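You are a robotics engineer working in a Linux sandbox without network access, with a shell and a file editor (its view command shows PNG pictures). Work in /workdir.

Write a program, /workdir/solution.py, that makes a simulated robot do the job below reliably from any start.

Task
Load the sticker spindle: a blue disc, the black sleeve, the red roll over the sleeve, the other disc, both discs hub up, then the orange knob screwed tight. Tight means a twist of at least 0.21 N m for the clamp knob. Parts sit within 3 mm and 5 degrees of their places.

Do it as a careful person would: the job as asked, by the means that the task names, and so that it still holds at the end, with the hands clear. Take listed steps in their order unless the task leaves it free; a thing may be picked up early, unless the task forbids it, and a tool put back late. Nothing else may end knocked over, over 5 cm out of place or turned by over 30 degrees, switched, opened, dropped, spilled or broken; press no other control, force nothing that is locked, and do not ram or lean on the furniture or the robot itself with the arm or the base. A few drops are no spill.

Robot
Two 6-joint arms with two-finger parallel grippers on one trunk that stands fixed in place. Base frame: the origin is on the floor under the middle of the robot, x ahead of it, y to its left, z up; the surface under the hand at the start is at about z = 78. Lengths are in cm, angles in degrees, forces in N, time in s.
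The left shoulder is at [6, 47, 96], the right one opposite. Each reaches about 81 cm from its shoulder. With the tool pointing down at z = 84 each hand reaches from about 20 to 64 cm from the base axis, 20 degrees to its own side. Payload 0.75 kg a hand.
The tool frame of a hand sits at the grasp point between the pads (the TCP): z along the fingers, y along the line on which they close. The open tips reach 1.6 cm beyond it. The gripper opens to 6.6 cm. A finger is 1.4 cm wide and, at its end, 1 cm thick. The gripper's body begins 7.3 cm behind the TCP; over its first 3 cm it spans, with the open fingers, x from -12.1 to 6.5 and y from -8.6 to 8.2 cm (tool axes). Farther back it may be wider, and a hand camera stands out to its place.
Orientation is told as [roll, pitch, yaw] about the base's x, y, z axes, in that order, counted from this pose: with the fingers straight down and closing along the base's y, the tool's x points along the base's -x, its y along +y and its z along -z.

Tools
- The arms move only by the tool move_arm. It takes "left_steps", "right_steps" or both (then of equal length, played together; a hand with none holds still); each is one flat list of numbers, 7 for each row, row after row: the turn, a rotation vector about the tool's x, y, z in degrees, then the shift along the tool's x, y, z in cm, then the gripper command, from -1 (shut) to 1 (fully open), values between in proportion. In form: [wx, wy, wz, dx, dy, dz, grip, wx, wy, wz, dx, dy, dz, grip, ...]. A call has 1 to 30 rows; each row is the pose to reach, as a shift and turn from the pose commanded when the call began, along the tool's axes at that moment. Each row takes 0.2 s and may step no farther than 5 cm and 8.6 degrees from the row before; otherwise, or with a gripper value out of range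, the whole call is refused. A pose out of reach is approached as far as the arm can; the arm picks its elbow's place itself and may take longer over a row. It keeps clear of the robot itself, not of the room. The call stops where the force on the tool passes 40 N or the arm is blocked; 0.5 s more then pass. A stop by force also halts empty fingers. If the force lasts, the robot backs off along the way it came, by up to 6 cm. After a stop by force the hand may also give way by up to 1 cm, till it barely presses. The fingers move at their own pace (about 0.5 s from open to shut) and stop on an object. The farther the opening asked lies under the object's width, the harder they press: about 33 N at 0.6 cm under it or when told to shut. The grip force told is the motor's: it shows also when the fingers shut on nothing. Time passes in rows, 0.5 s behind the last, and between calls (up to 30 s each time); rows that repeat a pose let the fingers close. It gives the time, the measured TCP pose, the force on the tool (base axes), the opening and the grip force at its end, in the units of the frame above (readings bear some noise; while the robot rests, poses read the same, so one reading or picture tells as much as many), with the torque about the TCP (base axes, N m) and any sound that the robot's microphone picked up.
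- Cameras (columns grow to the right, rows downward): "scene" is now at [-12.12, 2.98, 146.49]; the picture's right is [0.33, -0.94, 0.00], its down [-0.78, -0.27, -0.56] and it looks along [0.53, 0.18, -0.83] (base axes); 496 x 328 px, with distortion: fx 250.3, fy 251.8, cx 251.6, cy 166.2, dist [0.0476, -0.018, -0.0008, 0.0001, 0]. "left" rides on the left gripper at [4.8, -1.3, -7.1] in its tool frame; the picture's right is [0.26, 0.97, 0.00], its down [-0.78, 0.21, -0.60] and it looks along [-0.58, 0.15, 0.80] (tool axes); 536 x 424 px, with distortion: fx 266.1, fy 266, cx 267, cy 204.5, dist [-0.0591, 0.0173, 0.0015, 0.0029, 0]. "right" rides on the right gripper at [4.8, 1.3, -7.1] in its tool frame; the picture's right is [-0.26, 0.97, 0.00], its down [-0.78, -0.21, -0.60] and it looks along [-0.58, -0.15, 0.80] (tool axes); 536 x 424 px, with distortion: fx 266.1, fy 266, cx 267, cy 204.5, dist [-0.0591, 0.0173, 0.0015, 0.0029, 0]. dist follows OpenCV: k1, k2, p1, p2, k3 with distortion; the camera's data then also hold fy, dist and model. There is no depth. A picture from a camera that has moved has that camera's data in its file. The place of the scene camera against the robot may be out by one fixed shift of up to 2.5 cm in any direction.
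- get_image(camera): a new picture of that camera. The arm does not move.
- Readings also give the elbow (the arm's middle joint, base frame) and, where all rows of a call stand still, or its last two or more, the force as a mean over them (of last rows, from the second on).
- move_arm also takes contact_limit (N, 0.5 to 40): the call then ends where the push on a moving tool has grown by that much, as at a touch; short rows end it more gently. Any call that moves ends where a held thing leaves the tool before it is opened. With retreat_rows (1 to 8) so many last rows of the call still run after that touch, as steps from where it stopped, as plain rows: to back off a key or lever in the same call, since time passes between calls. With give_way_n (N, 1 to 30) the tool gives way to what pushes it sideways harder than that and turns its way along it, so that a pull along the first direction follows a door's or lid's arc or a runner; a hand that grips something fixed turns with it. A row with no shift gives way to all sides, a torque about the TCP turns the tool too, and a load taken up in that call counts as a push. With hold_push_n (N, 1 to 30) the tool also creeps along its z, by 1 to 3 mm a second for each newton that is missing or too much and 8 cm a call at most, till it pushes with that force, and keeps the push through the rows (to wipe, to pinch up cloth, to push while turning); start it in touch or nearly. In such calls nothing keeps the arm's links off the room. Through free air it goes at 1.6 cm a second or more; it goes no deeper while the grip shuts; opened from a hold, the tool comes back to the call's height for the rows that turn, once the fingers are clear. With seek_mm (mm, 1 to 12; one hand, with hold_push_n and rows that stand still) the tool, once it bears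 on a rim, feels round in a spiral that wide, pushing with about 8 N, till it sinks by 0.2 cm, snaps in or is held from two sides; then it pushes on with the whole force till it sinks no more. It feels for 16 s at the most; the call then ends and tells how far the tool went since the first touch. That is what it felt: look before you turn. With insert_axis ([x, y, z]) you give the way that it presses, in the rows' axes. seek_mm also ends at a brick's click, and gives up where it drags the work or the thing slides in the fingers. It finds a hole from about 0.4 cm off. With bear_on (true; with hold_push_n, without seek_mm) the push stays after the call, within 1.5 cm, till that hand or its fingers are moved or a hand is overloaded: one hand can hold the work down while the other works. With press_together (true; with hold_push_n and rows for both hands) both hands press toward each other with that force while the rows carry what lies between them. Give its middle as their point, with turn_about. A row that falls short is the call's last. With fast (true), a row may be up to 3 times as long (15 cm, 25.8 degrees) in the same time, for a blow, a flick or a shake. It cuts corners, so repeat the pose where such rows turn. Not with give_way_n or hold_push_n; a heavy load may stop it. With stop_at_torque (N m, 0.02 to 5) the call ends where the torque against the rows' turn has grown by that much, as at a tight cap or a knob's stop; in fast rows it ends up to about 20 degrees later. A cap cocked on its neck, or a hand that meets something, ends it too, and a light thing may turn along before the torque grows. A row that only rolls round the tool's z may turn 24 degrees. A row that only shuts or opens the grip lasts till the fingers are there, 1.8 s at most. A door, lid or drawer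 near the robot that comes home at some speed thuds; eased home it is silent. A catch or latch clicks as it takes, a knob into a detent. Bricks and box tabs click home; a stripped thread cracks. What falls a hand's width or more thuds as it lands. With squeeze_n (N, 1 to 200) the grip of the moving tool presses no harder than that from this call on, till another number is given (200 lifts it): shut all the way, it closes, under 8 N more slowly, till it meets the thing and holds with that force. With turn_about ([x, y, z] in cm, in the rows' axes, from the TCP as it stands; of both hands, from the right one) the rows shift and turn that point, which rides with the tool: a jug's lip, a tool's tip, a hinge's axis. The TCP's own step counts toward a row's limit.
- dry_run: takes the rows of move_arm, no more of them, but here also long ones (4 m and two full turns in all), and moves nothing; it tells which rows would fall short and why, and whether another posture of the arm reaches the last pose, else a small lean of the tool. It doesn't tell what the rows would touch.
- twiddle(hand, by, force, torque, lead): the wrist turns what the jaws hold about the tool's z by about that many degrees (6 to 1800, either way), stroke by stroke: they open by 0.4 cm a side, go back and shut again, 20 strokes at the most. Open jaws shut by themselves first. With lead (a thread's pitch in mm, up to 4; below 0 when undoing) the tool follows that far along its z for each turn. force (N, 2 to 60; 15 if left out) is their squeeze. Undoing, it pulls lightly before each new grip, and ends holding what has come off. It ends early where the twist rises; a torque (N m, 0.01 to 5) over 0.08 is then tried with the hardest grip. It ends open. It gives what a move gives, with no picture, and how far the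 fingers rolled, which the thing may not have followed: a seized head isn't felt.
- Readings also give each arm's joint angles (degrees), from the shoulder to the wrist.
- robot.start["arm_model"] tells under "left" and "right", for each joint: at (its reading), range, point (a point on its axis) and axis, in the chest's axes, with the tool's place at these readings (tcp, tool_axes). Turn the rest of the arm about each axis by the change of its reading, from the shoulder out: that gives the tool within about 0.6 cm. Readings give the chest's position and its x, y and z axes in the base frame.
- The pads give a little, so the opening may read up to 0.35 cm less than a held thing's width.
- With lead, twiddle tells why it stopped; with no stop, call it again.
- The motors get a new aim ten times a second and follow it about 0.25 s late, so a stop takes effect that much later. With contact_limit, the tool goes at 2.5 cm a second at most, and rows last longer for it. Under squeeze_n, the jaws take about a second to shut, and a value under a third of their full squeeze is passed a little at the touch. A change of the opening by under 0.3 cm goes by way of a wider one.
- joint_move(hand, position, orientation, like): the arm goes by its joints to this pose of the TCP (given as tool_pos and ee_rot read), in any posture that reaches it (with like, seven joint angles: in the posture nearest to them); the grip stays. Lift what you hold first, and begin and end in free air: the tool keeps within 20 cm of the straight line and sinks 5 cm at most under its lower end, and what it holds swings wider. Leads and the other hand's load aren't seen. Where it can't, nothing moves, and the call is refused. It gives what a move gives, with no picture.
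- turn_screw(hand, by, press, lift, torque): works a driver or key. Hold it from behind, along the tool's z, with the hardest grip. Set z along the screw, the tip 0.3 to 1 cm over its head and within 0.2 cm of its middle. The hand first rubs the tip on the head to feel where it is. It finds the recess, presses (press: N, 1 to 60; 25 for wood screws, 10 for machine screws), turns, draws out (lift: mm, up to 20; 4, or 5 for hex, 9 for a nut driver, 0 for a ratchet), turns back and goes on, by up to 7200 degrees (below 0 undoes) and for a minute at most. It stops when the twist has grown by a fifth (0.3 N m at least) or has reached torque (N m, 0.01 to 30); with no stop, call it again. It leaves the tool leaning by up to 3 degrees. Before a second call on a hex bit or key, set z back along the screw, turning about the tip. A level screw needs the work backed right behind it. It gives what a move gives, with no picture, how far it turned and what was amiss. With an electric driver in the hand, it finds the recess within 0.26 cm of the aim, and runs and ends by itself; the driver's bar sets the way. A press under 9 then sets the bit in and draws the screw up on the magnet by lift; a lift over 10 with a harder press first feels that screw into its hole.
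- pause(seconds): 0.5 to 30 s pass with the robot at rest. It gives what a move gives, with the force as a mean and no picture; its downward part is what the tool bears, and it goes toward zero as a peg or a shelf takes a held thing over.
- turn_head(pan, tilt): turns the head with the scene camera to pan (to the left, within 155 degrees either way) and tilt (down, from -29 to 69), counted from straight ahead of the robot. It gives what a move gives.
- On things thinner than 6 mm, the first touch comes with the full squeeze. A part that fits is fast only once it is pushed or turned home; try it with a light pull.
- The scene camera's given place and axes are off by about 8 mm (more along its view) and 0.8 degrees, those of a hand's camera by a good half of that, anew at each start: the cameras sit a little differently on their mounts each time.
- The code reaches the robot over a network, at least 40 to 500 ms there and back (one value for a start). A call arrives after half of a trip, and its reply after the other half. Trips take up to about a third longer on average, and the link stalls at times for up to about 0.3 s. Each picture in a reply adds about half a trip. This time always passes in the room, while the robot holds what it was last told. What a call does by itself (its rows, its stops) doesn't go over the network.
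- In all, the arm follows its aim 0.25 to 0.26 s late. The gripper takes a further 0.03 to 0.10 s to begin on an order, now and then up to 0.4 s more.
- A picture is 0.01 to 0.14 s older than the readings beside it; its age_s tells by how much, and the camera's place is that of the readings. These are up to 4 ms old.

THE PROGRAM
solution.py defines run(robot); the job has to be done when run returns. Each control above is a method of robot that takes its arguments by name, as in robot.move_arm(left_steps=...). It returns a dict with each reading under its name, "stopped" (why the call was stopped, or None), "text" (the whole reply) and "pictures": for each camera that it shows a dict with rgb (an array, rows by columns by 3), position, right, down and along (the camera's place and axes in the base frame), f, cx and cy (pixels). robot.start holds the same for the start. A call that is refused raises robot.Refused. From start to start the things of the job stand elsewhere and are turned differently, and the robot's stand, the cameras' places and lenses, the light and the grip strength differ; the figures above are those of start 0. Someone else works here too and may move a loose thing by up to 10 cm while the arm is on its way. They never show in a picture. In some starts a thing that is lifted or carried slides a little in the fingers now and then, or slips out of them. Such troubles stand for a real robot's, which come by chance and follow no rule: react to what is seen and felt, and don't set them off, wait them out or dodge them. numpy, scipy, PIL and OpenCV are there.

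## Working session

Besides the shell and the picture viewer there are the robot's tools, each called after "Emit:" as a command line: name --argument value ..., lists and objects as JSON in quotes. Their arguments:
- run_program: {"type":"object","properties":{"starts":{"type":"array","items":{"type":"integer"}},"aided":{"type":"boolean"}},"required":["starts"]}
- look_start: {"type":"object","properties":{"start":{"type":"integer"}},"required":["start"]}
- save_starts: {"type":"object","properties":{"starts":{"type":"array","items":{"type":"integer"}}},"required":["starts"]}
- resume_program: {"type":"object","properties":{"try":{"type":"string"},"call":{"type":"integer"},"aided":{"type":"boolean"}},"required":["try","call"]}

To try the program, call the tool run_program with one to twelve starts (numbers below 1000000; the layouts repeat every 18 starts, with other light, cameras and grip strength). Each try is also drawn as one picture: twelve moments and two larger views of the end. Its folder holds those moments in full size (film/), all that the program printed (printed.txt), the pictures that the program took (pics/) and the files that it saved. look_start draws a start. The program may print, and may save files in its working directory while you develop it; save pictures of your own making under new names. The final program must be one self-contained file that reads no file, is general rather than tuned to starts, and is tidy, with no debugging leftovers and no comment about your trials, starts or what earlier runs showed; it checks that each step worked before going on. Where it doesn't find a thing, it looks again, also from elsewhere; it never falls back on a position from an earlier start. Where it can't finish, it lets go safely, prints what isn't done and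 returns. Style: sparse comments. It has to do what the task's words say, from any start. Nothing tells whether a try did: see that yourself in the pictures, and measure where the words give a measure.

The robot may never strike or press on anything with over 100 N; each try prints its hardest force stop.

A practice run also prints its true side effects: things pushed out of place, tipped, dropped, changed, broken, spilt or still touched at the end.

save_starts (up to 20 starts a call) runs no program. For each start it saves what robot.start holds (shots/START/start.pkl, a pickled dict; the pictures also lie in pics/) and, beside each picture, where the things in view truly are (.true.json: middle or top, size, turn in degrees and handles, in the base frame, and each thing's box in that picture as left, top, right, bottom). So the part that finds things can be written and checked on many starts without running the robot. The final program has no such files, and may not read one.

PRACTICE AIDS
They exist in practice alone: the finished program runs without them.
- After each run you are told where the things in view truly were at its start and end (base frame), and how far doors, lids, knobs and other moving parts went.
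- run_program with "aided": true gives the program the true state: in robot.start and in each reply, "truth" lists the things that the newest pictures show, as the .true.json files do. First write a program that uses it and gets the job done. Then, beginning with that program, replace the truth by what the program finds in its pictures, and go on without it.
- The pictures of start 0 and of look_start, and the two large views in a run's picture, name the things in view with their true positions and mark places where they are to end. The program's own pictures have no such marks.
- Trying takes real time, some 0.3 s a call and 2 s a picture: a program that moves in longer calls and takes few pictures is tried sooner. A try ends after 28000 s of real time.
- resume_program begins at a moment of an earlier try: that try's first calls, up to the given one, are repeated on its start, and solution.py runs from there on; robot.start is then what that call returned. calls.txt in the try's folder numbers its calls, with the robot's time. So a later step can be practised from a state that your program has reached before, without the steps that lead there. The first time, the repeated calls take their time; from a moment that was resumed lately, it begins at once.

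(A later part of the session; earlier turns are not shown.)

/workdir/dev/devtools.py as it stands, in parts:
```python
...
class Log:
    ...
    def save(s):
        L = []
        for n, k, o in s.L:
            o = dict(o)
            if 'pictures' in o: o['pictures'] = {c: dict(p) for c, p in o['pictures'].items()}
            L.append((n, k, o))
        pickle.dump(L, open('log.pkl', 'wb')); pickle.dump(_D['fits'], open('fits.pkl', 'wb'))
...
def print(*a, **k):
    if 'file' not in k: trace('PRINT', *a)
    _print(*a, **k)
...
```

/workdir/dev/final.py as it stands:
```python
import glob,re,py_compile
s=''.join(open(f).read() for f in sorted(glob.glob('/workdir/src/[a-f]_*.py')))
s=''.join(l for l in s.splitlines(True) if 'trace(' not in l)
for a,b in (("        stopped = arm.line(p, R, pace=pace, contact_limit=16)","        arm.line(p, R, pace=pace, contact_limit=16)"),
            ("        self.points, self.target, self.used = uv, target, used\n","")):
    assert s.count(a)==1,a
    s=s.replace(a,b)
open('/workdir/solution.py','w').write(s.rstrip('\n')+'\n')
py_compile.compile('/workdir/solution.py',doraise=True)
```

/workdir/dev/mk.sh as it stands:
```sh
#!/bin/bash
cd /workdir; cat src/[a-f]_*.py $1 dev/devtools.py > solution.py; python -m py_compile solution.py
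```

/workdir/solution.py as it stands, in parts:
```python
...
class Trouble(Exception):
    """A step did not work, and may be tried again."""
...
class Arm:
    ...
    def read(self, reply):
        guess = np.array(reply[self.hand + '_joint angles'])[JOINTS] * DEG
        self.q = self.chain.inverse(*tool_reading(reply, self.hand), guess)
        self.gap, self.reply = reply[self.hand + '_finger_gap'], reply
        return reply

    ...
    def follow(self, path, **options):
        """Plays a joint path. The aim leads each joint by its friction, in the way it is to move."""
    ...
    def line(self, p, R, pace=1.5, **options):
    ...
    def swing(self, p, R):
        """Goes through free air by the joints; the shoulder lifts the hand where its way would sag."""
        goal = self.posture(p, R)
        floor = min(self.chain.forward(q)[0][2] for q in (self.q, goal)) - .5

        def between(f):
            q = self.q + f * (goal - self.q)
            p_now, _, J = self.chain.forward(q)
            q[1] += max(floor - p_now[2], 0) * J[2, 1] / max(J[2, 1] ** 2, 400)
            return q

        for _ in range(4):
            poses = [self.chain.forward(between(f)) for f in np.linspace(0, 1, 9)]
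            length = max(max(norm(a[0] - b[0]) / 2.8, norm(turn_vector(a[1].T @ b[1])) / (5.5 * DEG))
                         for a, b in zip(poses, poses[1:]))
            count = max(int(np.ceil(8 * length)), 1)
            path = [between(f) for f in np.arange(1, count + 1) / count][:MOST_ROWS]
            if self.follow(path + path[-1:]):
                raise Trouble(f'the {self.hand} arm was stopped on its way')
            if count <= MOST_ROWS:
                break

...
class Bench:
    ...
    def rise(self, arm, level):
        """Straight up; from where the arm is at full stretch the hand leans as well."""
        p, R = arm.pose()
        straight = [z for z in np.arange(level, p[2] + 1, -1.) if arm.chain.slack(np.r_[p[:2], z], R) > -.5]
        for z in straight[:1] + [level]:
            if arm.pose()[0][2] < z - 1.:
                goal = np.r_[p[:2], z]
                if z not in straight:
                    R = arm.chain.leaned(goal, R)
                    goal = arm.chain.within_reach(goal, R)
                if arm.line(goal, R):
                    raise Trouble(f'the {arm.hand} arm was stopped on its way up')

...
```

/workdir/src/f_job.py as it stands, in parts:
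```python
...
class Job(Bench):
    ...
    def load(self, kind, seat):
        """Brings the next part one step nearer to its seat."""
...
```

View /tmp/m130.png

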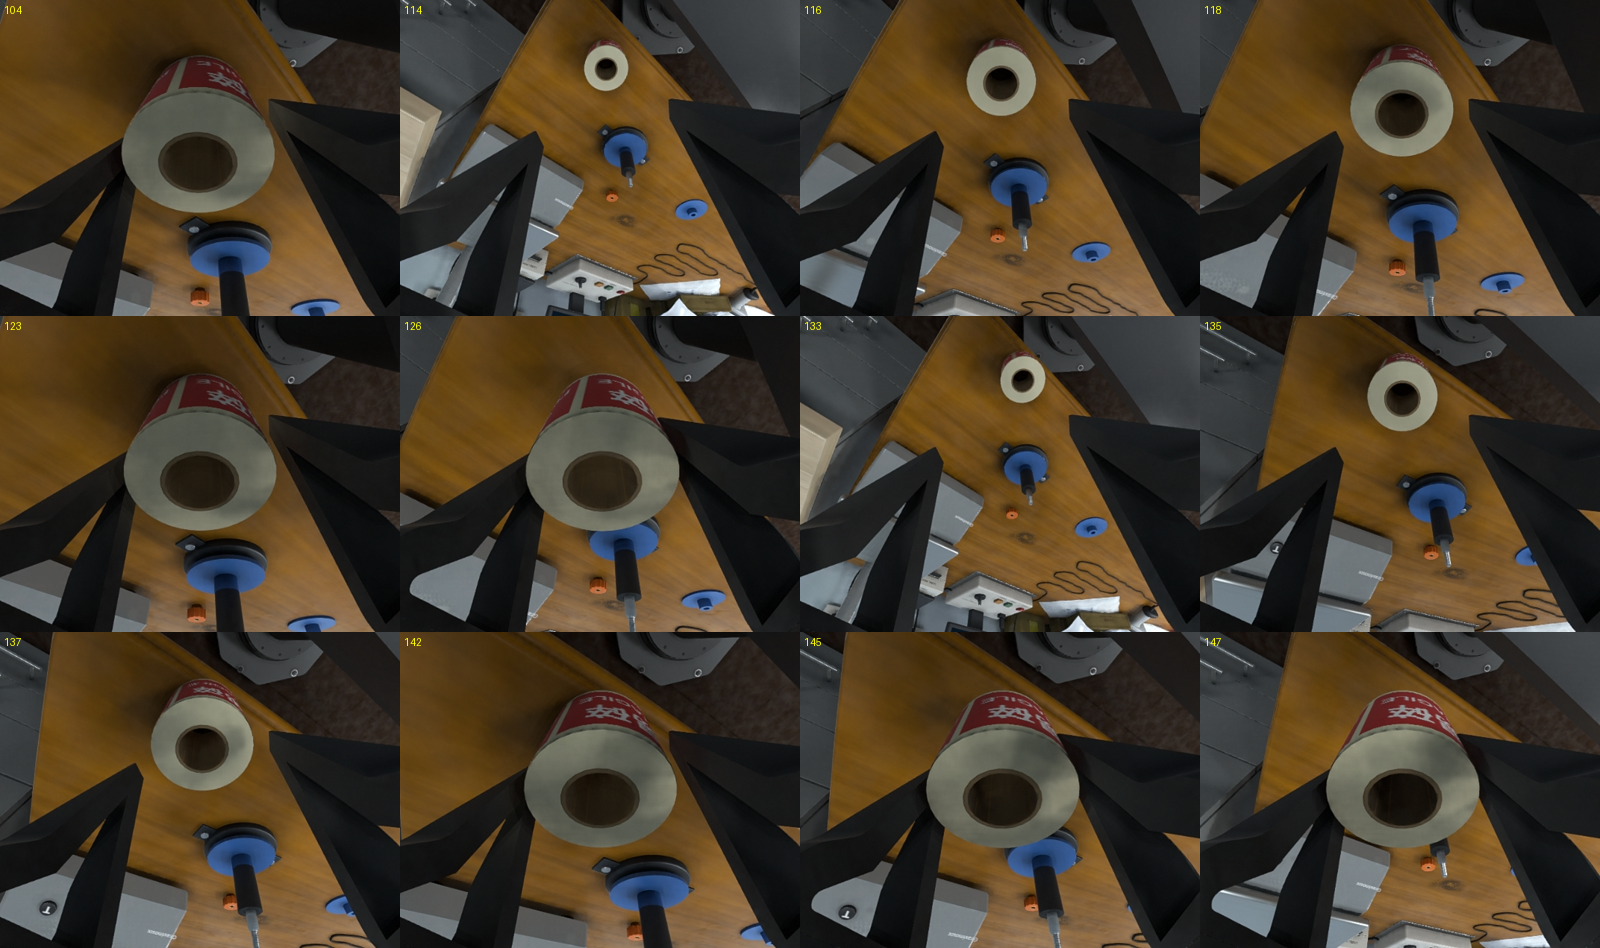

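```bash
cd /workdir && grep -h "held thing left" runs/0*/trace.txt | head -2; python - <<'E'
import glob
n=0
for f in sorted(glob.glob('src/[a-f]_*.py')):
    s=s0=open(f).read()
    s=s.replace("""                if arm.line(goal, R):
                    raise Trouble(f'the {arm.hand} arm was stopped on its way up')""","""                stopped = arm.line(goal, R)
                if stopped:
                    raise Trouble(f'a lift {stopped}')""")
    s=s.replace("""            if self.follow(path + path[-1:]):
                raise Trouble(f'the {self.hand} arm was stopped on its way')""","""            stopped = self.follow(path + path[-1:])
            if stopped:
                raise Trouble(f'a move {stopped}')""")
    if s!=s0: open(f,'w').write(s); print(f)
E
python dev/final.py && python dev/lint.py solution.py | grep -v "unused local"; diff dev/final_2.py solution.py; cp solution.py dev/final_3.py
```

```text
[119 173] STOP stopped in row 12 (left hand): the held thing left the tool; the comma []
[92 168] STOP stopped in row 4 (right hand): the held thing left the tool; the comma []
src/d_arm.py
src/f_job.py
unused top {'run'}
unused attrs set()
unknown self attrs set()
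long lines []
740,741c740,742
<             if self.follow(path + path[-1:]):
<                 raise Trouble(f'the {self.hand} arm was stopped on its way')
---
>             stopped = self.follow(path + path[-1:])
>             if stopped:
>                 raise Trouble(f'a move {stopped}')
1039,1040c1040,1042
<                 if arm.line(goal, R):
<                     raise Trouble(f'the {arm.hand} arm was stopped on its way up')
---
>                 stopped = arm.line(goal, R)
>                 if stopped:
>                     raise Trouble(f'a lift {stopped}')
```

Emit:
run_program --starts '[137,138,139,140,141,142,143,144,145,146,147,148]'

```text
start 137: the program ran to its end; ended at 414 s after 251 calls; force stops 0; side effects: none; picture: runs/037_start137/film.png
truly, at the start (base frame, cm): guide disc middle [36.5, 16.4, 78.9], turned 154.0 degrees; core sleeve middle [51.2, 11.4, 80.2], turned 165.0 degrees; sticker roll middle [44.5, -8.3, 80.8], turned 27.0 degrees; guide disc middle [43.1, 30.2, 78.9], turned -163.0 degrees; clamp knob middle [36.7, -9.8, 78.9], turned -151.0 degrees; parcel scale tare button middle [57.6, -15.0, 84.4], slid to -0.0 (shut 0.0, open 0.2)
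truly, at the end (base frame, cm): guide disc middle [42.3, 2.5, 80.3], turned 157.0 degrees; sticker roll middle [42.4, 2.5, 82.6], turned 44.0 degrees; guide disc middle [42.2, 2.4, 86.5], turned -179.0 degrees; clamp knob middle [42.2, 2.5, 88.3], turned 97.0 degrees
truly, parts that move: parcel scale tare button slides from 0 (shut) to 2 (open) mm: -0 at the start, -0 to -0 on the way, -0 at the end; feed key slides from 0 (shut) to 3 (open) mm: -0 at the start, -0 to -0 on the way, -0 at the end; mode dial turns from -40 (shut) to 40 (open) degrees: -40 at the start, -40 to -40 on the way, -40 at the end; undo key slides from 0 (shut) to 3 (open) mm: -0 at the start, -0 to -0 on the way, -0 at the end
The spindle is loaded and the knob is tight.

start 138: the program ran to its end; ended at 381 s after 245 calls; force stops 0; side effects: none; picture: runs/037_start138/film.png
truly, at the start (base frame, cm): guide disc middle [38.8, 20.9, 78.9], turned -160.0 degrees; core sleeve middle [32.8, 2.7, 80.2], turned -179.0 degrees; sticker roll middle [38.3, 9.0, 80.8], turned -6.0 degrees; guide disc middle [50.5, 13.0, 78.9], turned -1.0 degrees; clamp knob middle [46.2, -22.5, 78.9], turned -42.0 degrees; parcel scale tare button middle [57.6, -20.0, 84.4], slid to -0.0 (shut 0.0, open 0.2)
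truly, at the end (base frame, cm): guide disc middle [42.2, -2.5, 86.5], turned -174.0 degrees; sticker roll middle [42.2, -2.4, 82.6], turned -16.0 degrees; guide disc middle [42.2, -2.4, 80.3], turned -31.0 degrees; clamp knob middle [42.2, -2.5, 88.3], turned -69.0 degrees; parcel scale tare button middle [57.6, -20.0, 84.4], slid to -0.0 (shut 0.0, open 0.2)
truly, parts that move: parcel scale tare button slides from 0 (shut) to 2 (open) mm: -0 at the start, -0 to -0 on the way, -0 at the end; mode dial turns from -40 (shut) to 40 (open) degrees: -40 at the start, -40 to -40 on the way, -40 at the end; undo key slides from 0 (shut) to 3 (open) mm: -0 at the start, -0 to -0 on the way, -0 at the end; feed key slides from 0 (shut) to 3 (open) mm: -0 at the start, -0 to -0 on the way, -0 at the end; print key slides from 0 (shut) to 3 (open) mm: -0 at the start, -0 to -0 on the way, -0 at the end
The spindle is loaded and the knob is tight.

start 139: the program ran to its end; ended at 388 s after 233 calls; force stops 0; side effects: none; picture: runs/037_start139/film.png
truly, at the start (base frame, cm): guide disc middle [34.3, 21.5, 78.9], turned -132.0 degrees; core sleeve middle [30.7, 12.1, 80.2], turned 87.0 degrees; sticker roll middle [34.3, -9.8, 80.8], turned -117.0 degrees; guide disc middle [47.4, 16.7, 78.9], turned 21.0 degrees; clamp knob middle [27.3, -5.5, 78.9], turned -99.0 degrees; parcel scale tare button middle [52.6, -15.0, 84.4], slid to -0.0 (shut 0.0, open 0.2); parcel scale middle [64.5, -9.0, 97.0], turned -90.0 degrees
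truly, at the end (base frame, cm): guide disc middle [37.2, 2.6, 86.5], turned -147.0 degrees; sticker roll middle [37.1, 2.6, 82.6], turned -117.0 degrees; guide disc middle [37.2, 2.5, 80.3], turned -12.0 degrees; clamp knob middle [37.2, 2.5, 88.3], turned -112.0 degrees; parcel scale tare button middle [52.6, -15.0, 84.4], slid to -0.0 (shut 0.0, open 0.2); rubber stamp middle [61.0, -36.0, 90.9], turned -80.0 degrees
truly, parts that move: parcel scale tare button slides from 0 (shut) to 2 (open) mm: -0 at the start, -0 to -0 on the way, -0 at the end; mode dial turns from -40 (shut) to 40 (open) degrees: -40 at the start, -40 to -40 on the way, -40 at the end; feed key slides from 0 (shut) to 3 (open) mm: -0 at the start, -0 to -0 on the way, -0 at the end; undo key slides from 0 (shut) to 3 (open) mm: -0 at the start, -0 to -0 on the way, -0 at the end; print key slides from 0 (shut) to 3 (open) mm: -0 at the start, -0 to -0 on the way, -0 at the end
The spindle is loaded and the knob is tight.

start 140: the program ran to its end; ended at 393 s after 243 calls; force stops 0; side effects: none; picture: runs/037_start140/film.png
truly, at the start (base frame, cm): guide disc middle [46.2, 22.7, 78.9], turned 69.0 degrees; core sleeve middle [37.1, 22.9, 80.2], turned 141.0 degrees; sticker roll middle [53.3, -4.8, 80.8], turned 79.0 degrees; guide disc middle [56.1, 35.3, 78.9], turned -164.0 degrees; clamp knob middle [56.1, 21.6, 78.9], turned 145.0 degrees; parcel scale tare button middle [62.6, -5.0, 84.4], slid to -0.0 (shut 0.0, open 0.2)
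truly, at the end (base frame, cm): guide disc middle [47.2, 12.4, 80.3], turned 54.0 degrees; sticker roll middle [47.3, 12.4, 82.6], turned 65.0 degrees; guide disc middle [47.2, 12.5, 86.5], turned 166.0 degrees; clamp knob middle [47.2, 12.5, 88.3], turned 36.0 degrees
truly, parts that move: parcel scale tare button slides from 0 (shut) to 2 (open) mm: -0 at the start, -0 to -0 on the way, -0 at the end; undo key slides from 0 (shut) to 3 (open) mm: -0 at the start, -0 to -0 on the way, -0 at the end; mode dial turns from -40 (shut) to 40 (open) degrees: -40 at the start, -40 to -40 on the way, -40 at the end; print key slides from 0 (shut) to 3 (open) mm: -0 at the start, -0 to -0 on the way, -0 at the end; terminal power switch turns from -12 (shut) to 12 (open) degrees: 12 at the start, 12 to 12 on the way, 12 at the end; feed key slides from 0 (shut) to 3 (open) mm: -0 at the start, -0 to -0 on the way, -0 at the end
The spindle is loaded and the knob is tight.

start 141: the program ran to its end; ended at 394 s after 247 calls; force stops 0; side effects: none; picture: runs/037_start141/film.png
truly, at the start (base frame, cm): guide disc middle [43.1, 27.8, 78.9], turned -95.0 degrees; core sleeve middle [38.2, -13.3, 80.2], turned 68.0 degrees; sticker roll middle [47.9, -11.5, 80.8], turned -105.0 degrees; guide disc middle [46.3, 16.3, 78.9], turned -103.0 degrees; clamp knob middle [37.5, -18.8, 78.9], turned 159.0 degrees; parcel scale tare button middle [57.6, -15.0, 84.4], slid to -0.0 (shut 0.0, open 0.2); parcel scale middle [69.5, -9.0, 97.0], turned -90.0 degrees; rubber stamp middle [66.0, -36.0, 90.9], turned -80.0 degrees
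truly, at the end (base frame, cm): guide disc middle [42.2, 2.5, 86.5], turned -118.0 degrees; sticker roll middle [42.2, 2.3, 82.6], turned -90.0 degrees; guide disc middle [42.2, 2.4, 80.3], turned -118.0 degrees; clamp knob middle [42.2, 2.5, 88.3], turned 145.0 degrees
truly, parts that move: parcel scale tare button slides from 0 (shut) to 2 (open) mm: -0 at the start, -0 to -0 on the way, -0 at the end
The spindle is loaded and the knob is tight.

start 142: the program ran to its end; ended at 392 s after 261 calls; force stops 0; side effects: none; picture: runs/037_start142/film.png
truly, at the start (base frame, cm): guide disc middle [32.7, 8.3, 78.9], turned -170.0 degrees; core sleeve middle [28.1, -21.1, 80.2], turned -46.0 degrees; sticker roll middle [38.2, -19.1, 80.8], turned 179.0 degrees; guide disc middle [34.0, 25.0, 78.9], turned -129.0 degrees; clamp knob middle [43.8, -7.8, 78.9], turned -67.0 degrees; parcel scale tare button middle [52.6, -20.0, 84.4], slid to -0.0 (shut 0.0, open 0.2); parcel scale middle [64.5, -14.0, 97.0], turned -90.0 degrees; rubber stamp middle [61.0, -41.0, 90.9], turned -80.0 degrees
truly, at the end (base frame, cm): guide disc middle [37.2, -2.5, 80.3], turned -168.0 degrees; sticker roll middle [37.1, -2.6, 82.6], turned -165.0 degrees; guide disc middle [37.2, -2.6, 86.5], turned -141.0 degrees; clamp knob middle [37.2, -2.5, 88.3], turned 159.0 degrees; parcel scale tare button middle [52.6, -20.0, 84.4], slid to -0.0 (shut 0.0, open 0.2); rubber stamp middle [61.0, -41.0, 90.9], turned -80.0 degrees
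truly, parts that move: parcel scale tare button slides from 0 (shut) to 2 (open) mm: -0 at the start, -0 to -0 on the way, -0 at the end; feed key slides from 0 (shut) to 3 (open) mm: -0 at the start, -0 to -0 on the way, -0 at the end
The spindle is loaded and the knob is tight.

start 143: the program ran to its end; ended at 357 s after 249 calls; force stops 1, the hardest at 40 N; side effects: none; picture: runs/037_start143/film.png
truly, at the start (base frame, cm): guide disc middle [30.4, 36.0, 78.9], turned 39.0 degrees; core sleeve middle [36.7, -5.6, 80.2], turned 167.0 degrees; sticker roll middle [43.5, 1.7, 80.8], turned 45.0 degrees; guide disc middle [43.2, 33.1, 78.9], turned -14.0 degrees; clamp knob middle [32.2, 3.1, 78.9], turned -10.0 degrees; parcel scale tare button middle [52.6, -5.0, 84.4], slid to -0.0 (shut 0.0, open 0.2); parcel scale middle [64.5, 1.0, 97.0], turned -90.0 degrees
truly, at the end (base frame, cm): guide disc middle [37.2, 12.4, 86.5], turned -1.0 degrees; sticker roll middle [37.2, 12.5, 82.6], turned 34.0 degrees; guide disc middle [37.2, 12.5, 80.3], turned -41.0 degrees; clamp knob middle [37.2, 12.5, 88.3], turned -111.0 degrees
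truly, parts that move: parcel scale tare button slides from 0 (shut) to 2 (open) mm: -0 at the start, -0 to -0 on the way, -0 at the end; mode dial turns from -40 (shut) to 40 (open) degrees: -40 at the start, -40 to -40 on the way, -40 at the end; undo key slides from 0 (shut) to 3 (open) mm: -0 at the start, -0 to -0 on the way, -0 at the end; print key slides from 0 (shut) to 3 (open) mm: -0 at the start, -0 to -0 on the way, -0 at the end; feed key slides from 0 (shut) to 3 (open) mm: -0 at the start, -0 to -0 on the way, -0 at the end
Trying again: the fingers missed the disc
The spindle is loaded and the knob is tight.

start 144: the program ran to its end; ended at 358 s after 254 calls; force stops 0; side effects: none; picture: runs/037_start144/film.png
truly, at the start (base frame, cm): guide disc middle [40.4, 24.9, 78.9], turned -178.0 degrees; core sleeve middle [47.8, -9.0, 80.2], turned 129.0 degrees; sticker roll middle [36.0, -14.3, 80.8], turned 6.0 degrees; guide disc middle [38.1, 13.0, 78.9], turned -90.0 degrees; clamp knob middle [32.7, 2.1, 78.9], turned 161.0 degrees; parcel scale tare button middle [57.6, -15.0, 84.4], slid to -0.0 (shut 0.0, open 0.2); parcel scale middle [69.5, -9.0, 97.0], turned -90.0 degrees; rubber stamp middle [66.0, -36.0, 90.9], turned -80.0 degrees
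truly, at the end (base frame, cm): guide disc middle [42.2, 2.5, 86.5], turned 168.0 degrees; sticker roll middle [42.2, 2.5, 82.6], turned 18.0 degrees; guide disc middle [42.2, 2.5, 80.3], turned -90.0 degrees; clamp knob middle [42.2, 2.5, 88.3], turned 124.0 degrees
truly, parts that move: parcel scale tare button slides from 0 (shut) to 2 (open) mm: -0 at the start, -0 to -0 on the way, -0 at the end
The spindle is loaded and the knob is tight.

start 145: the program ran to its end; ended at 397 s after 279 calls; force stops 0; side effects: none; picture: runs/037_start145/film.png
truly, at the start (base frame, cm): guide disc middle [38.3, 13.4, 78.9], turned 74.0 degrees; core sleeve middle [32.6, -15.4, 80.2], turned -51.0 degrees; sticker roll middle [47.1, -24.4, 80.8], turned -126.0 degrees; guide disc middle [51.5, 8.5, 78.9], turned -95.0 degrees; clamp knob middle [34.3, -10.1, 78.9], turned 71.0 degrees; parcel scale tare button middle [57.6, -25.0, 84.4], slid to -0.0 (shut 0.0, open 0.2); rubber stamp middle [66.0, -46.0, 90.9], turned -80.0 degrees; parcel scale middle [69.5, -19.0, 97.0], turned -90.0 degrees
truly, at the end (base frame, cm): guide disc middle [42.2, -7.5, 86.5], turned 75.0 degrees; sticker roll middle [42.1, -7.6, 82.6], turned -113.0 degrees; guide disc middle [42.2, -7.5, 80.3], turned -109.0 degrees; clamp knob middle [42.2, -7.5, 88.3], turned 68.0 degrees; parcel scale tare button middle [57.6, -25.0, 84.4], slid to -0.0 (shut 0.0, open 0.2)
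truly, parts that move: parcel scale tare button slides from 0 (shut) to 2 (open) mm: -0 at the start, -0 to -0 on the way, -0 at the end; mode dial turns from -40 (shut) to 40 (open) degrees: -40 at the start, -40 to -40 on the way, -40 at the end; undo key slides from 0 (shut) to 3 (open) mm: -0 at the start, -0 to -0 on the way, -0 at the end; feed key slides from 0 (shut) to 3 (open) mm: -0 at the start, -0 to -0 on the way, -0 at the end; print key slides from 0 (shut) to 3 (open) mm: -0 at the start, -0 to -0 on the way, -0 at the end
The spindle is loaded and the knob is tight.

start 146: the program ran to its end; ended at 372 s after 250 calls; force stops 0; side effects: none; picture: runs/037_start146/film.png
truly, at the start (base frame, cm): guide disc middle [37.2, 18.2, 78.9], turned 151.0 degrees; core sleeve middle [52.5, 16.6, 80.2], turned 74.0 degrees; sticker roll middle [42.9, -6.5, 80.8], turned 164.0 degrees; guide disc middle [54.5, 26.9, 78.9], turned -105.0 degrees; clamp knob middle [39.3, 3.4, 78.9], turned -65.0 degrees; parcel scale tare button middle [62.6, -10.0, 84.4], slid to -0.0 (shut 0.0, open 0.2)
truly, at the end (base frame, cm): guide disc middle [47.2, 7.5, 80.3], turned 150.0 degrees; sticker roll middle [47.3, 7.5, 82.6], turned 179.0 degrees; guide disc middle [47.2, 7.6, 86.5], turned -135.0 degrees; clamp knob middle [47.2, 7.5, 88.3], turned 169.0 degrees
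truly, parts that move: parcel scale tare button slides from 0 (shut) to 2 (open) mm: -0 at the start, -0 to -0 on the way, -0 at the end; feed key slides from 0 (shut) to 3 (open) mm: -0 at the start, -0 to -0 on the way, -0 at the end; mode dial turns from -40 (shut) to 40 (open) degrees: -40 at the start, -40 to -40 on the way, -40 at the end; undo key slides from 0 (shut) to 3 (open) mm: -0 at the start, -0 to -0 on the way, -0 at the end; print key slides from 0 (shut) to 3 (open) mm: -0 at the start, -0 to -0 on the way, -0 at the end
The spindle is loaded and the knob is tight.

start 147: the program ran to its end; ended at 483 s after 256 calls; force stops 0; side effects: none; picture: runs/037_start147/film.png
truly, at the start (base frame, cm): guide disc middle [34.1, 11.9, 78.9], turned -85.0 degrees; core sleeve middle [51.3, 7.3, 80.2], turned 89.0 degrees; sticker roll middle [35.0, -16.0, 80.8], turned -152.0 degrees; guide disc middle [46.5, 15.8, 78.9], turned -167.0 degrees; clamp knob middle [27.0, -6.6, 78.9], turned 104.0 degrees; parcel scale tare button middle [52.6, -20.0, 84.4], slid to -0.0 (shut 0.0, open 0.2); parcel scale middle [64.5, -14.0, 97.0], turned -90.0 degrees; rubber stamp middle [61.0, -41.0, 90.9], turned -80.0 degrees
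truly, at the end (base frame, cm): guide disc middle [37.2, -2.5, 80.3], turned -102.0 degrees; sticker roll middle [37.3, -2.4, 82.6], turned -136.0 degrees; guide disc middle [37.3, -2.5, 86.5], turned 161.0 degrees; clamp knob middle [37.2, -2.5, 88.3], turned 120.0 degrees; parcel scale tare button middle [52.6, -20.0, 84.4], slid to -0.0 (shut 0.0, open 0.2)
truly, parts that move: parcel scale tare button slides from 0 (shut) to 2 (open) mm: -0 at the start, -0 to -0 on the way, -0 at the end; feed key slides from 0 (shut) to 3 (open) mm: -0 at the start, -0 to -0 on the way, -0 at the end; mode dial turns from -40 (shut) to 40 (open) degrees: -40 at the start, -40 to -40 on the way, -40 at the end; undo key slides from 0 (shut) to 3 (open) mm: -0 at the start, -0 to -0 on the way, -0 at the end; printer lid turns from 0 (shut) to 105 (open) degrees: -0 at the start, -0 to -0 on the way, -0 at the end; print key slides from 0 (shut) to 3 (open) mm: -0 at the start, -0 to -0 on the way, -0 at the end
The spindle is loaded and the knob is tight.

start 148: the program ran to its end; ended at 345 s after 239 calls; force stops 0; side effects: none; picture: runs/037_start148/film.png
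truly, at the start (base frame, cm): guide disc middle [39.8, 24.5, 78.9], turned -92.0 degrees; core sleeve middle [37.1, -13.0, 80.2], turned -135.0 degrees; sticker roll middle [28.3, -16.2, 80.8], turned -28.0 degrees; guide disc middle [40.1, 12.5, 78.9], turned 107.0 degrees; clamp knob middle [48.6, 4.7, 78.9], turned 121.0 degrees; parcel scale tare button middle [52.6, -20.0, 84.4], slid to -0.0 (shut 0.0, open 0.2); parcel scale middle [64.5, -14.0, 97.0], turned -90.0 degrees; rubber stamp middle [61.0, -41.0, 90.9], turned -80.0 degrees
truly, at the end (base frame, cm): guide disc middle [37.2, -2.5, 86.5], turned -124.0 degrees; sticker roll middle [37.3, -2.4, 82.6], turned -28.0 degrees; guide disc middle [37.3, -2.5, 80.3], turned 91.0 degrees; clamp knob middle [37.2, -2.5, 88.3], turned 154.0 degrees; parcel scale tare button middle [52.6, -20.0, 84.4], slid to -0.0 (shut 0.0, open 0.2); rubber stamp middle [61.0, -41.0, 90.9], turned -80.0 degrees
truly, parts that move: parcel scale tare button slides from 0 (shut) to 2 (open) mm: -0 at the start, -0 to -0 on the way, -0 at the end; undo key slides from 0 (shut) to 3 (open) mm: -0 at the start, -0 to -0 on the way, -0 at the end; print key slides from 0 (shut) to 3 (open) mm: -0 at the start, -0 to -0 on the way, -0 at the end; mode dial turns from -40 (shut) to 40 (open) degrees: -40 at the start, -40 to -40 on the way, -40 at the end; feed key slides from 0 (shut) to 3 (open) mm: -0 at the start, -0 to -0 on the way, -0 at the end
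The spindle is loaded and the knob is tight.
```

```bash
cd /workdir && cat runs/037_start143/calls.txt | head -175 | tr '\n' ';'; echo; ls runs/037_start143/pics/*.png | xargs -n1 basename | tr '\n' ' '; sed -n 786,970p solution.py
```

```text
1 3.1 s move_arm;2 6.9 s move_arm;3 8.1 s turn_head;4 8.1 s get_image;5 11.6 s move_arm;6 11.7 s get_image;7 15.4 s move_arm;8 15.5 s get_image;9 21.2 s move_arm;10 21.3 s get_image;11 24.9 s move_arm;12 25.0 s get_image;13 28.2 s move_arm;14 32.0 s move_arm;15 32.1 s get_image;16 34.8 s move_arm;17 34.8 s get_image;18 39.0 s move_arm;19 39.0 s get_image;20 41.7 s move_arm;21 41.8 s get_image;22 46.4 s move_arm;23 49.4 s move_arm;24 49.4 s get_image;25 52.8 s move_arm;26 52.9 s get_image;27 54.2 s move_arm;28 55.6 s move_arm;29 55.6 s get_image;30 56.9 s move_arm;31 58.3 s move_arm;32 58.4 s get_image;33 60.5 s move_arm;34 60.6 s get_image;35 63.3 s move_arm;36 63.4 s get_image;37 64.5 s move_arm;38 65.5 s move_arm;39 66.5 s move_arm;40 66.6 s get_image;41 69.1 s move_arm;42 69.4 s get_image;43 73.8 s move_arm;44 73.8 s get_image;45 75.2 s move_arm;46 75.2 s get_image;47 76.5 s move_arm;48 79.0 s move_arm;49 80.2 s move_arm;50 81.3 s move_arm;51 81.4 s get_image;52 84.4 s move_arm;53 84.5 s get_image;54 87.1 s move_arm;55 87.2 s get_image;56 88.5 s move_arm;57 90.5 s move_arm;58 90.6 s get_image;59 91.9 s move_arm;60 93.3 s move_arm;61 93.3 s get_image;62 95.5 s move_arm;63 95.7 s get_image;64 98.4 s move_arm;65 98.5 s get_image;66 99.8 s move_arm;67 100.8 s move_arm;68 101.8 s move_arm;69 102.8 s move_arm;70 102.9 s get_image;71 105.6 s move_arm;72 105.6 s get_image;73 109.2 s move_arm;74 109.3 s get_image;75 110.6 s move_arm;76 110.7 s get_image;77 111.9 s move_arm;78 113.9 s move_arm;79 115.3 s move_arm;80 116.5 s move_arm;81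 116.6 s get_image;82 119.1 s move_arm;83 119.2 s get_image;84 121.7 s move_arm;85 121.8 s get_image;86 123.0 s move_arm;87 125.9 s move_arm;88 126.0 s get_image;89 127.2 s move_arm;90 128.7 s move_arm;91 128.8 s get_image;92 130.7 s move_arm;93 130.7 s get_image;94 131.9 s move_arm;95 134.2 s move_arm;96 134.2 s get_image;97 135.3 s move_arm;98 136.3 s move_arm;99 136.4 s get_image;100 138.4 s move_arm;101 138.5 s get_image;102 140.0 s move_arm;103 141.0 s move_arm;104 142.0 s move_arm;105 143.0 s move_arm;106 144.0 s move_arm;107 144.2 s get_image;108 146.7 s move_arm;109 146.8 s get_image;110 149.6 s move_arm;111 149.7 s get_image;112 150.8 s move_arm;113 150.8 s get_image;114 152.2 s move_arm;115 154.2 s move_arm;116 155.4 s move_arm;117 155.4 s get_image;118 158.4 s move_arm;119 158.4 s get_image;120 161.8 s move_arm;121 161.8 s get_image;122 163.1 s move_arm;123 164.5 s move_arm;124 165.5 s move_arm;125 165.6 s get_image;126 166.9 s move_arm;127 168.1 s move_arm;128 169.3 s move_arm;129 171.9 s move_arm;130 173.9 s move_arm;131 174.0 s get_image;132 177.3 s move_arm;133 177.4 s get_image;134 178.7 s move_arm;135 180.1 s move_arm;136 181.1 s move_arm;137 181.2 s get_image;138 182.5 s move_arm;139 183.9 s move_arm;140 184.0 s get_image;141 186.1 s move_arm;142 186.2 s get_image;143 189.1 s move_arm;144 189.2 s get_image;145 190.3 s move_arm;146 191.3 s move_arm;147 191.4 s get_image;148 193.9 s move_arm;149 194.0 s get_image;150 196.2 s move_arm;151 196.3 s get_image;152 198.1 s move_arm;153 198.2 s get_image;154 200.4 s move_arm;155 202.0 s move_arm;156 203.4 s move_arm;157 204.8 s move_arm;158 204.9 s get_image;159 209.3 s move_arm;160 209.4 s get_image;161 212.7 s move_arm;162 212.8 s get_image;163 214.0 s move_arm;164 215.4 s move_arm;165 216.4 s move_arm;166 216.5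 s get_image;167 217.8 s move_arm;168 219.2 s move_arm;169 219.3 s get_image;170 221.6 s move_arm;171 221.7 s get_image;172 225.4 s move_arm;173 225.5 s get_image;174 226.8 s move_arm;175 227.8 s move_arm;
000_left.png 000_right.png 000_scene.png 005_scene.png 007_left.png 010_left.png 013_left.png 015_left.png 019_right.png 022_right.png 024_right.png 027_right.png 031_left.png 033_left.png 037_left.png 040_left.png 042_left.png 045_left.png 050_left.png 052_left.png 055_left.png 057_left.png 063_left.png 066_left.png 068_left.png 072_left.png 075_left.png 077_left.png 080_left.png 086_left.png 088_left.png 091_left.png 093_left.png 099_left.png 101_left.png 104_left.png 107_left.png 111_left.png 113_left.png 116_left.png 120_left.png 122_left.png 129_left.png 131_left.png 133_left.png 135_left.png 140_left.png 142_left.png 145_left.png 149_left.png 156_left.png 158_left.png 163_left.png 166_left.png 168_left.png 170_left.png 174_left.png 176_left.png 178_left.png 180_left.png 186_left.png 188_left.png 190_left.png 195_left.png 198_left.png 200_left.png 203_left.png 209_left.png 211_left.png 213_left.png 219_left.png 285_left.png # ---------------------------------------------------------------- the table and the things on it

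# heights above a part's foot: where the fingers pinch it, and how low their tips may go
GRIP_HEIGHTS = {'disc': (1.1, .55), 'sleeve': (2.4, 1.6), 'roll': (3.4, 2.6), 'knob': (1.05, .3)}
GRIP_WIDTH = {'disc': 2.4, 'sleeve': 2.4, 'roll': 5.6, 'knob': 2.75}
LEAN_RANGE = -33 * DEG, 47 * DEG
TIP = height('spindle')
TRAVEL = 15.
YAWS = np.arange(-180, 180, 15) * DEG
SCOOP_OPENING = 3.4


def approach_opening(kind):
    return min(GRIP_WIDTH[kind] + 2., OPEN)


def gripper_boxes(opening):
    """Boxes round the hand, as (low corner, high corner) in tool axes; the finger tips come last."""
    boxes = [((-2, -8.6, -14), (2, 8.6, -7.3)), ((3.5, -2.7, -14), (6.6, 2.7, -6.6)),
             ((-12.1, -3, -15), (-2, 3, -9.8)), ((-4, -4, -28), (4, 4, -14))]
    for x0, x1, thick, z0, z1 in ((-2.5, 2.4, 4., -7.3, -4.2), (-2.5, 2.4, 2.7, -4.2, -2), (-1.4, 1.7, 1.8, -2, 0),
                                  (-.7, 1.3, 1., 0, 1.6)):
        boxes += [((x0, opening / 2, z0), (x1, opening / 2 + thick, z1)),
                  ((x0, -opening / 2 - thick, z0), (x1, -opening / 2, z1))]
    return np.array(boxes)


def clearance(p, R, opening, cloud, table):
    """The room round the hand; negative where it would touch a thing or the table."""
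    boxes, tips = gripper_boxes(opening), np.vstack([finger_corners(opening, side) for side in (-1, 1)])
    if p[2] + min((boxes[:-2] * R[2]).min(1).sum(1).min() - .1, (tips @ R[2]).min() + .05) < table:
        return -1.
    near = (cloud[np.linalg.norm(cloud - p + 8 * R[:, 2], axis=1) < 17] - p) @ R
    outside = np.maximum(boxes[:, 0] - near[:, None], near[:, None] - boxes[:, 1])
    return float((np.linalg.norm(np.maximum(outside, 0), axis=2) + np.minimum(outside.max(2), 0)).min(initial=9.))


def planned_hold(kind, lean):
    """A part's foot and axes in the tool's axes when the fingers lean so much against its axis."""
    pinch, low = GRIP_HEIGHTS[kind]
    beyond = np.clip((pinch - low - .6 * abs(np.sin(lean))) / abs(np.cos(lean)), .2, .8 if abs(lean) < 2 else .5)
    axes = tool_axes(0, lean).T
    return np.array([.25, 0, 1.6 - beyond]) - pinch * axes[:, 2], axes


def grip_depth(kind, hold):
    """How far down a held part the finger tips reach."""
    return height(kind) - (np.array([.45, 0, 1.6]) - hold[0]) @ hold[1][:, 2]


def standing_tilts(kind):
    return np.array([0, np.pi, -np.pi] if kind in ('sleeve', 'roll') else [0.])


def set_down_tilt(kind, lean):
    """The tilt at which a part held with this lean is put down: standing if the table leaves the hand room."""
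    for rest in (*standing_tilts(kind), *np.copysign([np.pi / 2, np.pi], lean)):
        tilt = lean - np.clip(lean - rest, *LEAN_RANGE)
        if abs(tilt - rest) < 18 * DEG:
            break
    return tilt


def gripping(kind, foot, axes, lean, yaw):
    """The tool pose that takes a part."""
    R = axes @ tool_axes(yaw, lean)
    return foot - R @ planned_hold(kind, lean)[0], R


def placing(kind, hold, point, yaw):
    """The tool pose that rests a held part on a point."""
    axis = hold[1][:, 2]
    lean = np.arctan2(-axis[0], -axis[2])
    R = tool_axes(yaw, lean - set_down_tilt(kind, lean))
    wanted = R @ tool_axes(0, lean).T @ UP
    R = align(R @ axis, wanted) @ R
    return point - lowest(kind, wanted) * UP - R @ hold[0], R


def scooping(middle, yaw, side):
    """The tool pose with one finger under the rim of a disc that lies hub down, and the other over it."""
    R = tool_axes(yaw, 45 * DEG) @ turn([0, 0, side * np.pi / 2])
    tip = middle + turn([0, 0, yaw]) @ [-3.35, 0, -.1]
    return tip - R @ [.45, -np.sign(R[2, 1]) * SCOOP_OPENING / 2, 1.6], R


class Thing:
    """state: lost, loose (upright on the table), fallen (in any other pose), held or fitted."""

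    def __init__(self, survey, kind, level):
        self.survey, self.kind, self.level = survey, kind, level
        self.index, self.axes, self.state, self.seen = None, np.eye(3), 'lost', False
        self.latest = self.hold = None
        self.regrips = 0

    def put(self, foot):
        self.index, self.axes, self.state = np.r_[self.survey.add(foot[:2], 3.), self.level], np.eye(3), 'loose'

    def lay(self, foot, axis):
        level_axis = unit(np.cross(UP, axis) + 1e-9)
        self.index, self.state = self.survey.add(foot, 1.), 'fallen'
        self.axes = np.c_[np.cross(level_axis, axis), level_axis, axis]

    def lose(self):
        self.state, self.seen = 'lost', False

    @property
    def foot(self):
        return self.survey.x[self.index]

    @property
    def middle(self):
        return self.foot + self.axes[:, 2] * height(self.kind) / 2

    @property
    def toppled(self):
        return self.axes[2, 2] < .6

    @property
    def screen(self):
        return self.foot, self.axes, self.kind

    def cloud(self):
        return surface(self.kind) @ self.axes.T + self.foot


class TableMap:
    """Which centimetre squares were seen to be bare wood, and which to be covered by equipment."""

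    def __init__(self):
        self.grid = np.stack(np.meshgrid(np.arange(12., 80), np.arange(-70., 71), [0.], indexing='ij'), -1)[:, :, 0]
        self.wood, self.covered = np.zeros((2,) + self.grid.shape[:2])

    def add(self, view, level, things):
        points = (self.grid + level * UP).reshape(-1, 3)
        uv = view.project(points)
        shown = view.shows(uv) & (unit(view.p - points)[:, 2] > .4) & ((points - view.p) @ view.R[:, 2] > 5)
        for thing in things:
            shown &= ~hidden(points, view.p, *thing.screen)
            shown &= np.linalg.norm((points - thing.middle)[:, :2], axis=1) > radius(thing.kind) + 2
        cells = view.cells(uv)
        self.wood += (shown & (view.colour('wood')[cells] > .4)).reshape(self.wood.shape)
        self.covered += (shown & (view.colour('plain')[cells] > .4)).reshape(self.wood.shape)

    def cloud(self, level):
        """Whatever covers the wood is taken to rise steeply from its border."""
        covered = ((self.covered > 0) & (self.wood == 0)).astype(np.uint8)
        covered = cv2.morphologyEx(covered, cv2.MORPH_OPEN, np.ones((5, 5), np.uint8))
        depth = cv2.distanceTransform(covered, cv2.DIST_L2, 3)
        tops = self.grid + np.minimum(2.7 + .8 * depth, 10)[..., None] * UP
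        return np.vstack([tops[covered > 0], (self.grid + 1.5 * UP)[(covered > 0) & (depth < 1.5)]]) + level * UP

    def spots(self, margin):
        bare = cv2.morphologyEx((self.wood > self.covered).astype(np.uint8), cv2.MORPH_CLOSE, np.ones((3, 3), np.uint8))
        room = cv2.distanceTransform(np.pad(bare, 1), cv2.DIST_L2, 3)[1:-1, 1:-1]
        return self.grid[::2, ::2][room[::2, ::2] > margin]


def strain(arm, p, R, rise):
    """The cost of a tool pose, and of rise cm above it, in the wrist's twist and the arm's stretch."""
    twist = (np.arctan2(-R[1, 0], -R[0, 0]) - arm.chain.heading(p) + np.pi) % (2 * np.pi) - np.pi
    slack = min(arm.chain.slack(p, R), arm.chain.slack(p + rise * UP, R))
    return .3 * twist ** 2 + .5 * max(1.5 - slack, 0) if slack > 0 and R[2, 2] < -.5 else np.inf


def risk(arm, p, R, opening, cloud, table):
    """The cost of a tool pose in the room that it leaves round the hand and in the joints, and in past failures."""
    room = clearance(p, R, opening, cloud, table)
    if room < .3:
        return np.inf
    high = arm.chain.within_reach(np.r_[p[:2], table + TRAVEL + 3], R)
    margin = min(arm.margin(p, R), arm.margin(high, R)) / DEG
    failures = sum(norm(p - at) < 4 and norm(turn_vector(R.T @ axes)) < 25 * DEG for at, axes in arm.mishaps)
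    return 2 * max(2 - room, 0) ** 2 + .4 * max(10 - margin, 0) + failures ** 2 if margin > 4 else np.inf


def best_yaw(arm, pose, opening, rise, cloud, table):
    """The cheapest yaw for the tool pose that pose(yaw) gives, as (cost, yaw)."""
    best = np.inf, 0.
    for cost, yaw in sorted((strain(arm, *pose(yaw), rise), yaw) for yaw in YAWS):
        if cost < best[0]:
            best = min(best, (cost + risk(arm, *pose(yaw), opening, cloud, table), yaw))
    return best
```

View /workdir/runs/037_start143/film.png

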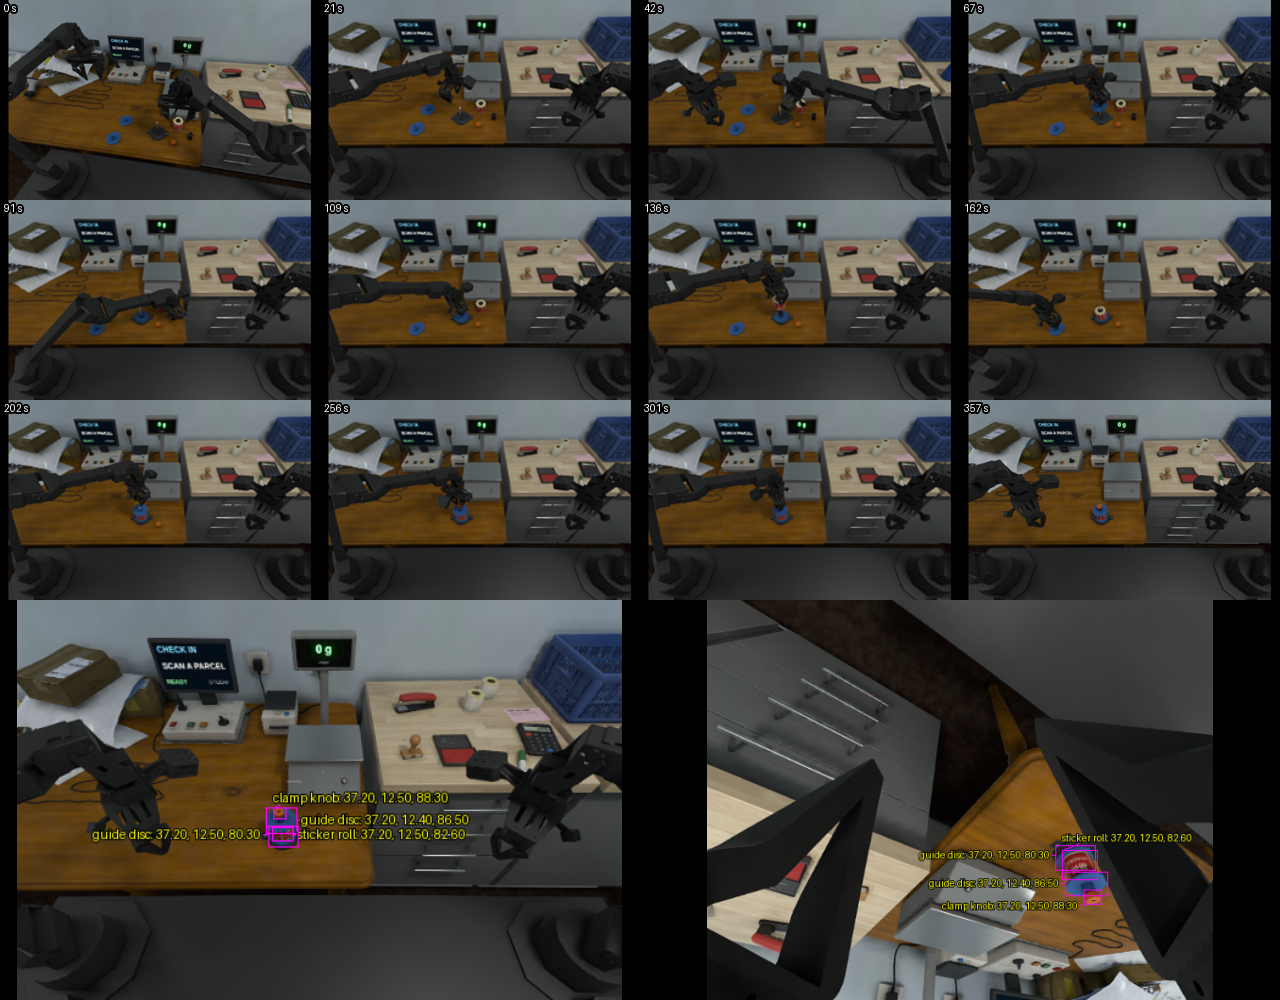

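```bash
cd /workdir && python - <<'E'
from PIL import Image, ImageDraw
import json
fs=['142','145','149','156','158','163']
W=Image.new('RGB',(3*536,2*424))
for i,f in enumerate(fs):
    im=Image.open(f'runs/037_start143/pics/{f}_left.png').convert('RGB')
    j=json.load(open(f'runs/037_start143/pics/{f}_left.json')); print(f,j.get('position'))
    ImageDraw.Draw(im).text((4,4),f,fill=(255,255,0))
    W.paste(im,((i%3)*536,(i//3)*424))
W.save('/tmp/m143.png')
E
cat dev/devtools.py; sh dev/mk.sh
```

```text
142 [25.76, 37.26, 100.5]
145 [25.67, 37.34, 89.85]
149 [25.87, 37.21, 87.11]
156 [25.61, 34.95, 99.89]
158 [25.55, 34.84, 89.64]
163 [25.68, 34.68, 87.01]

import pickle, time, traceback
np.set_printoptions(precision=2, suppress=True, linewidth=200)
_D = dict(robot=None, fits=[], n=0, out=None)
def trace(*a, fit=None, view=None):
    r = _D['robot']
    print('[%d %.0f]' % (len(r.L) - 1, r.last['time_s']) if r else '', *a, file=_D['out'], flush=True)
    if fit is not None: _D['fits'].append((r.npic if r else 0, str(a[1]), fit.points.astype(np.float32), fit.target.astype(np.float32), fit.used))
class Log:
    def __init__(s, robot):
        s.r = robot; s.L = [('start', {}, robot.start)]; s.last = robot.start; s.Refused = robot.Refused; s.start = robot.start; s.npic = 0
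    def __getattr__(s, n):
        f = getattr(s.r, n)
        def g(**k):
            o = f(**k); s.L.append((n, k, o))
            if 'left_tool_pos' in o: s.last = o
            for l in o.get('text', '').split('\n'):
                if any(w in l for w in ('sound', 'heard', 'thud', 'crack', 'click', 'micro')): trace('SOUND', l)
            if n == 'get_image': s.npic = len(s.L) - 1
            return o
        return g
    def save(s):
        L = []
        for n, k, o in s.L:
            o = dict(o)
            if 'pictures' in o: o['pictures'] = {c: dict(p) for c, p in o['pictures'].items()}
            L.append((n, k, o))
        pickle.dump(L, open('log.pkl', 'wb')); pickle.dump(_D['fits'], open('fits.pkl', 'wb'))
_print = print
def print(*a, **k):
    if 'file' not in k: trace('PRINT', *a)
    _print(*a, **k)
_run = run
def run(robot):
    _D['out'] = open('trace.txt', 'w'); r = _D['robot'] = Log(robot)
    try: _run(r)
    except Exception: print(traceback.format_exc())
    finally: r.save()
```

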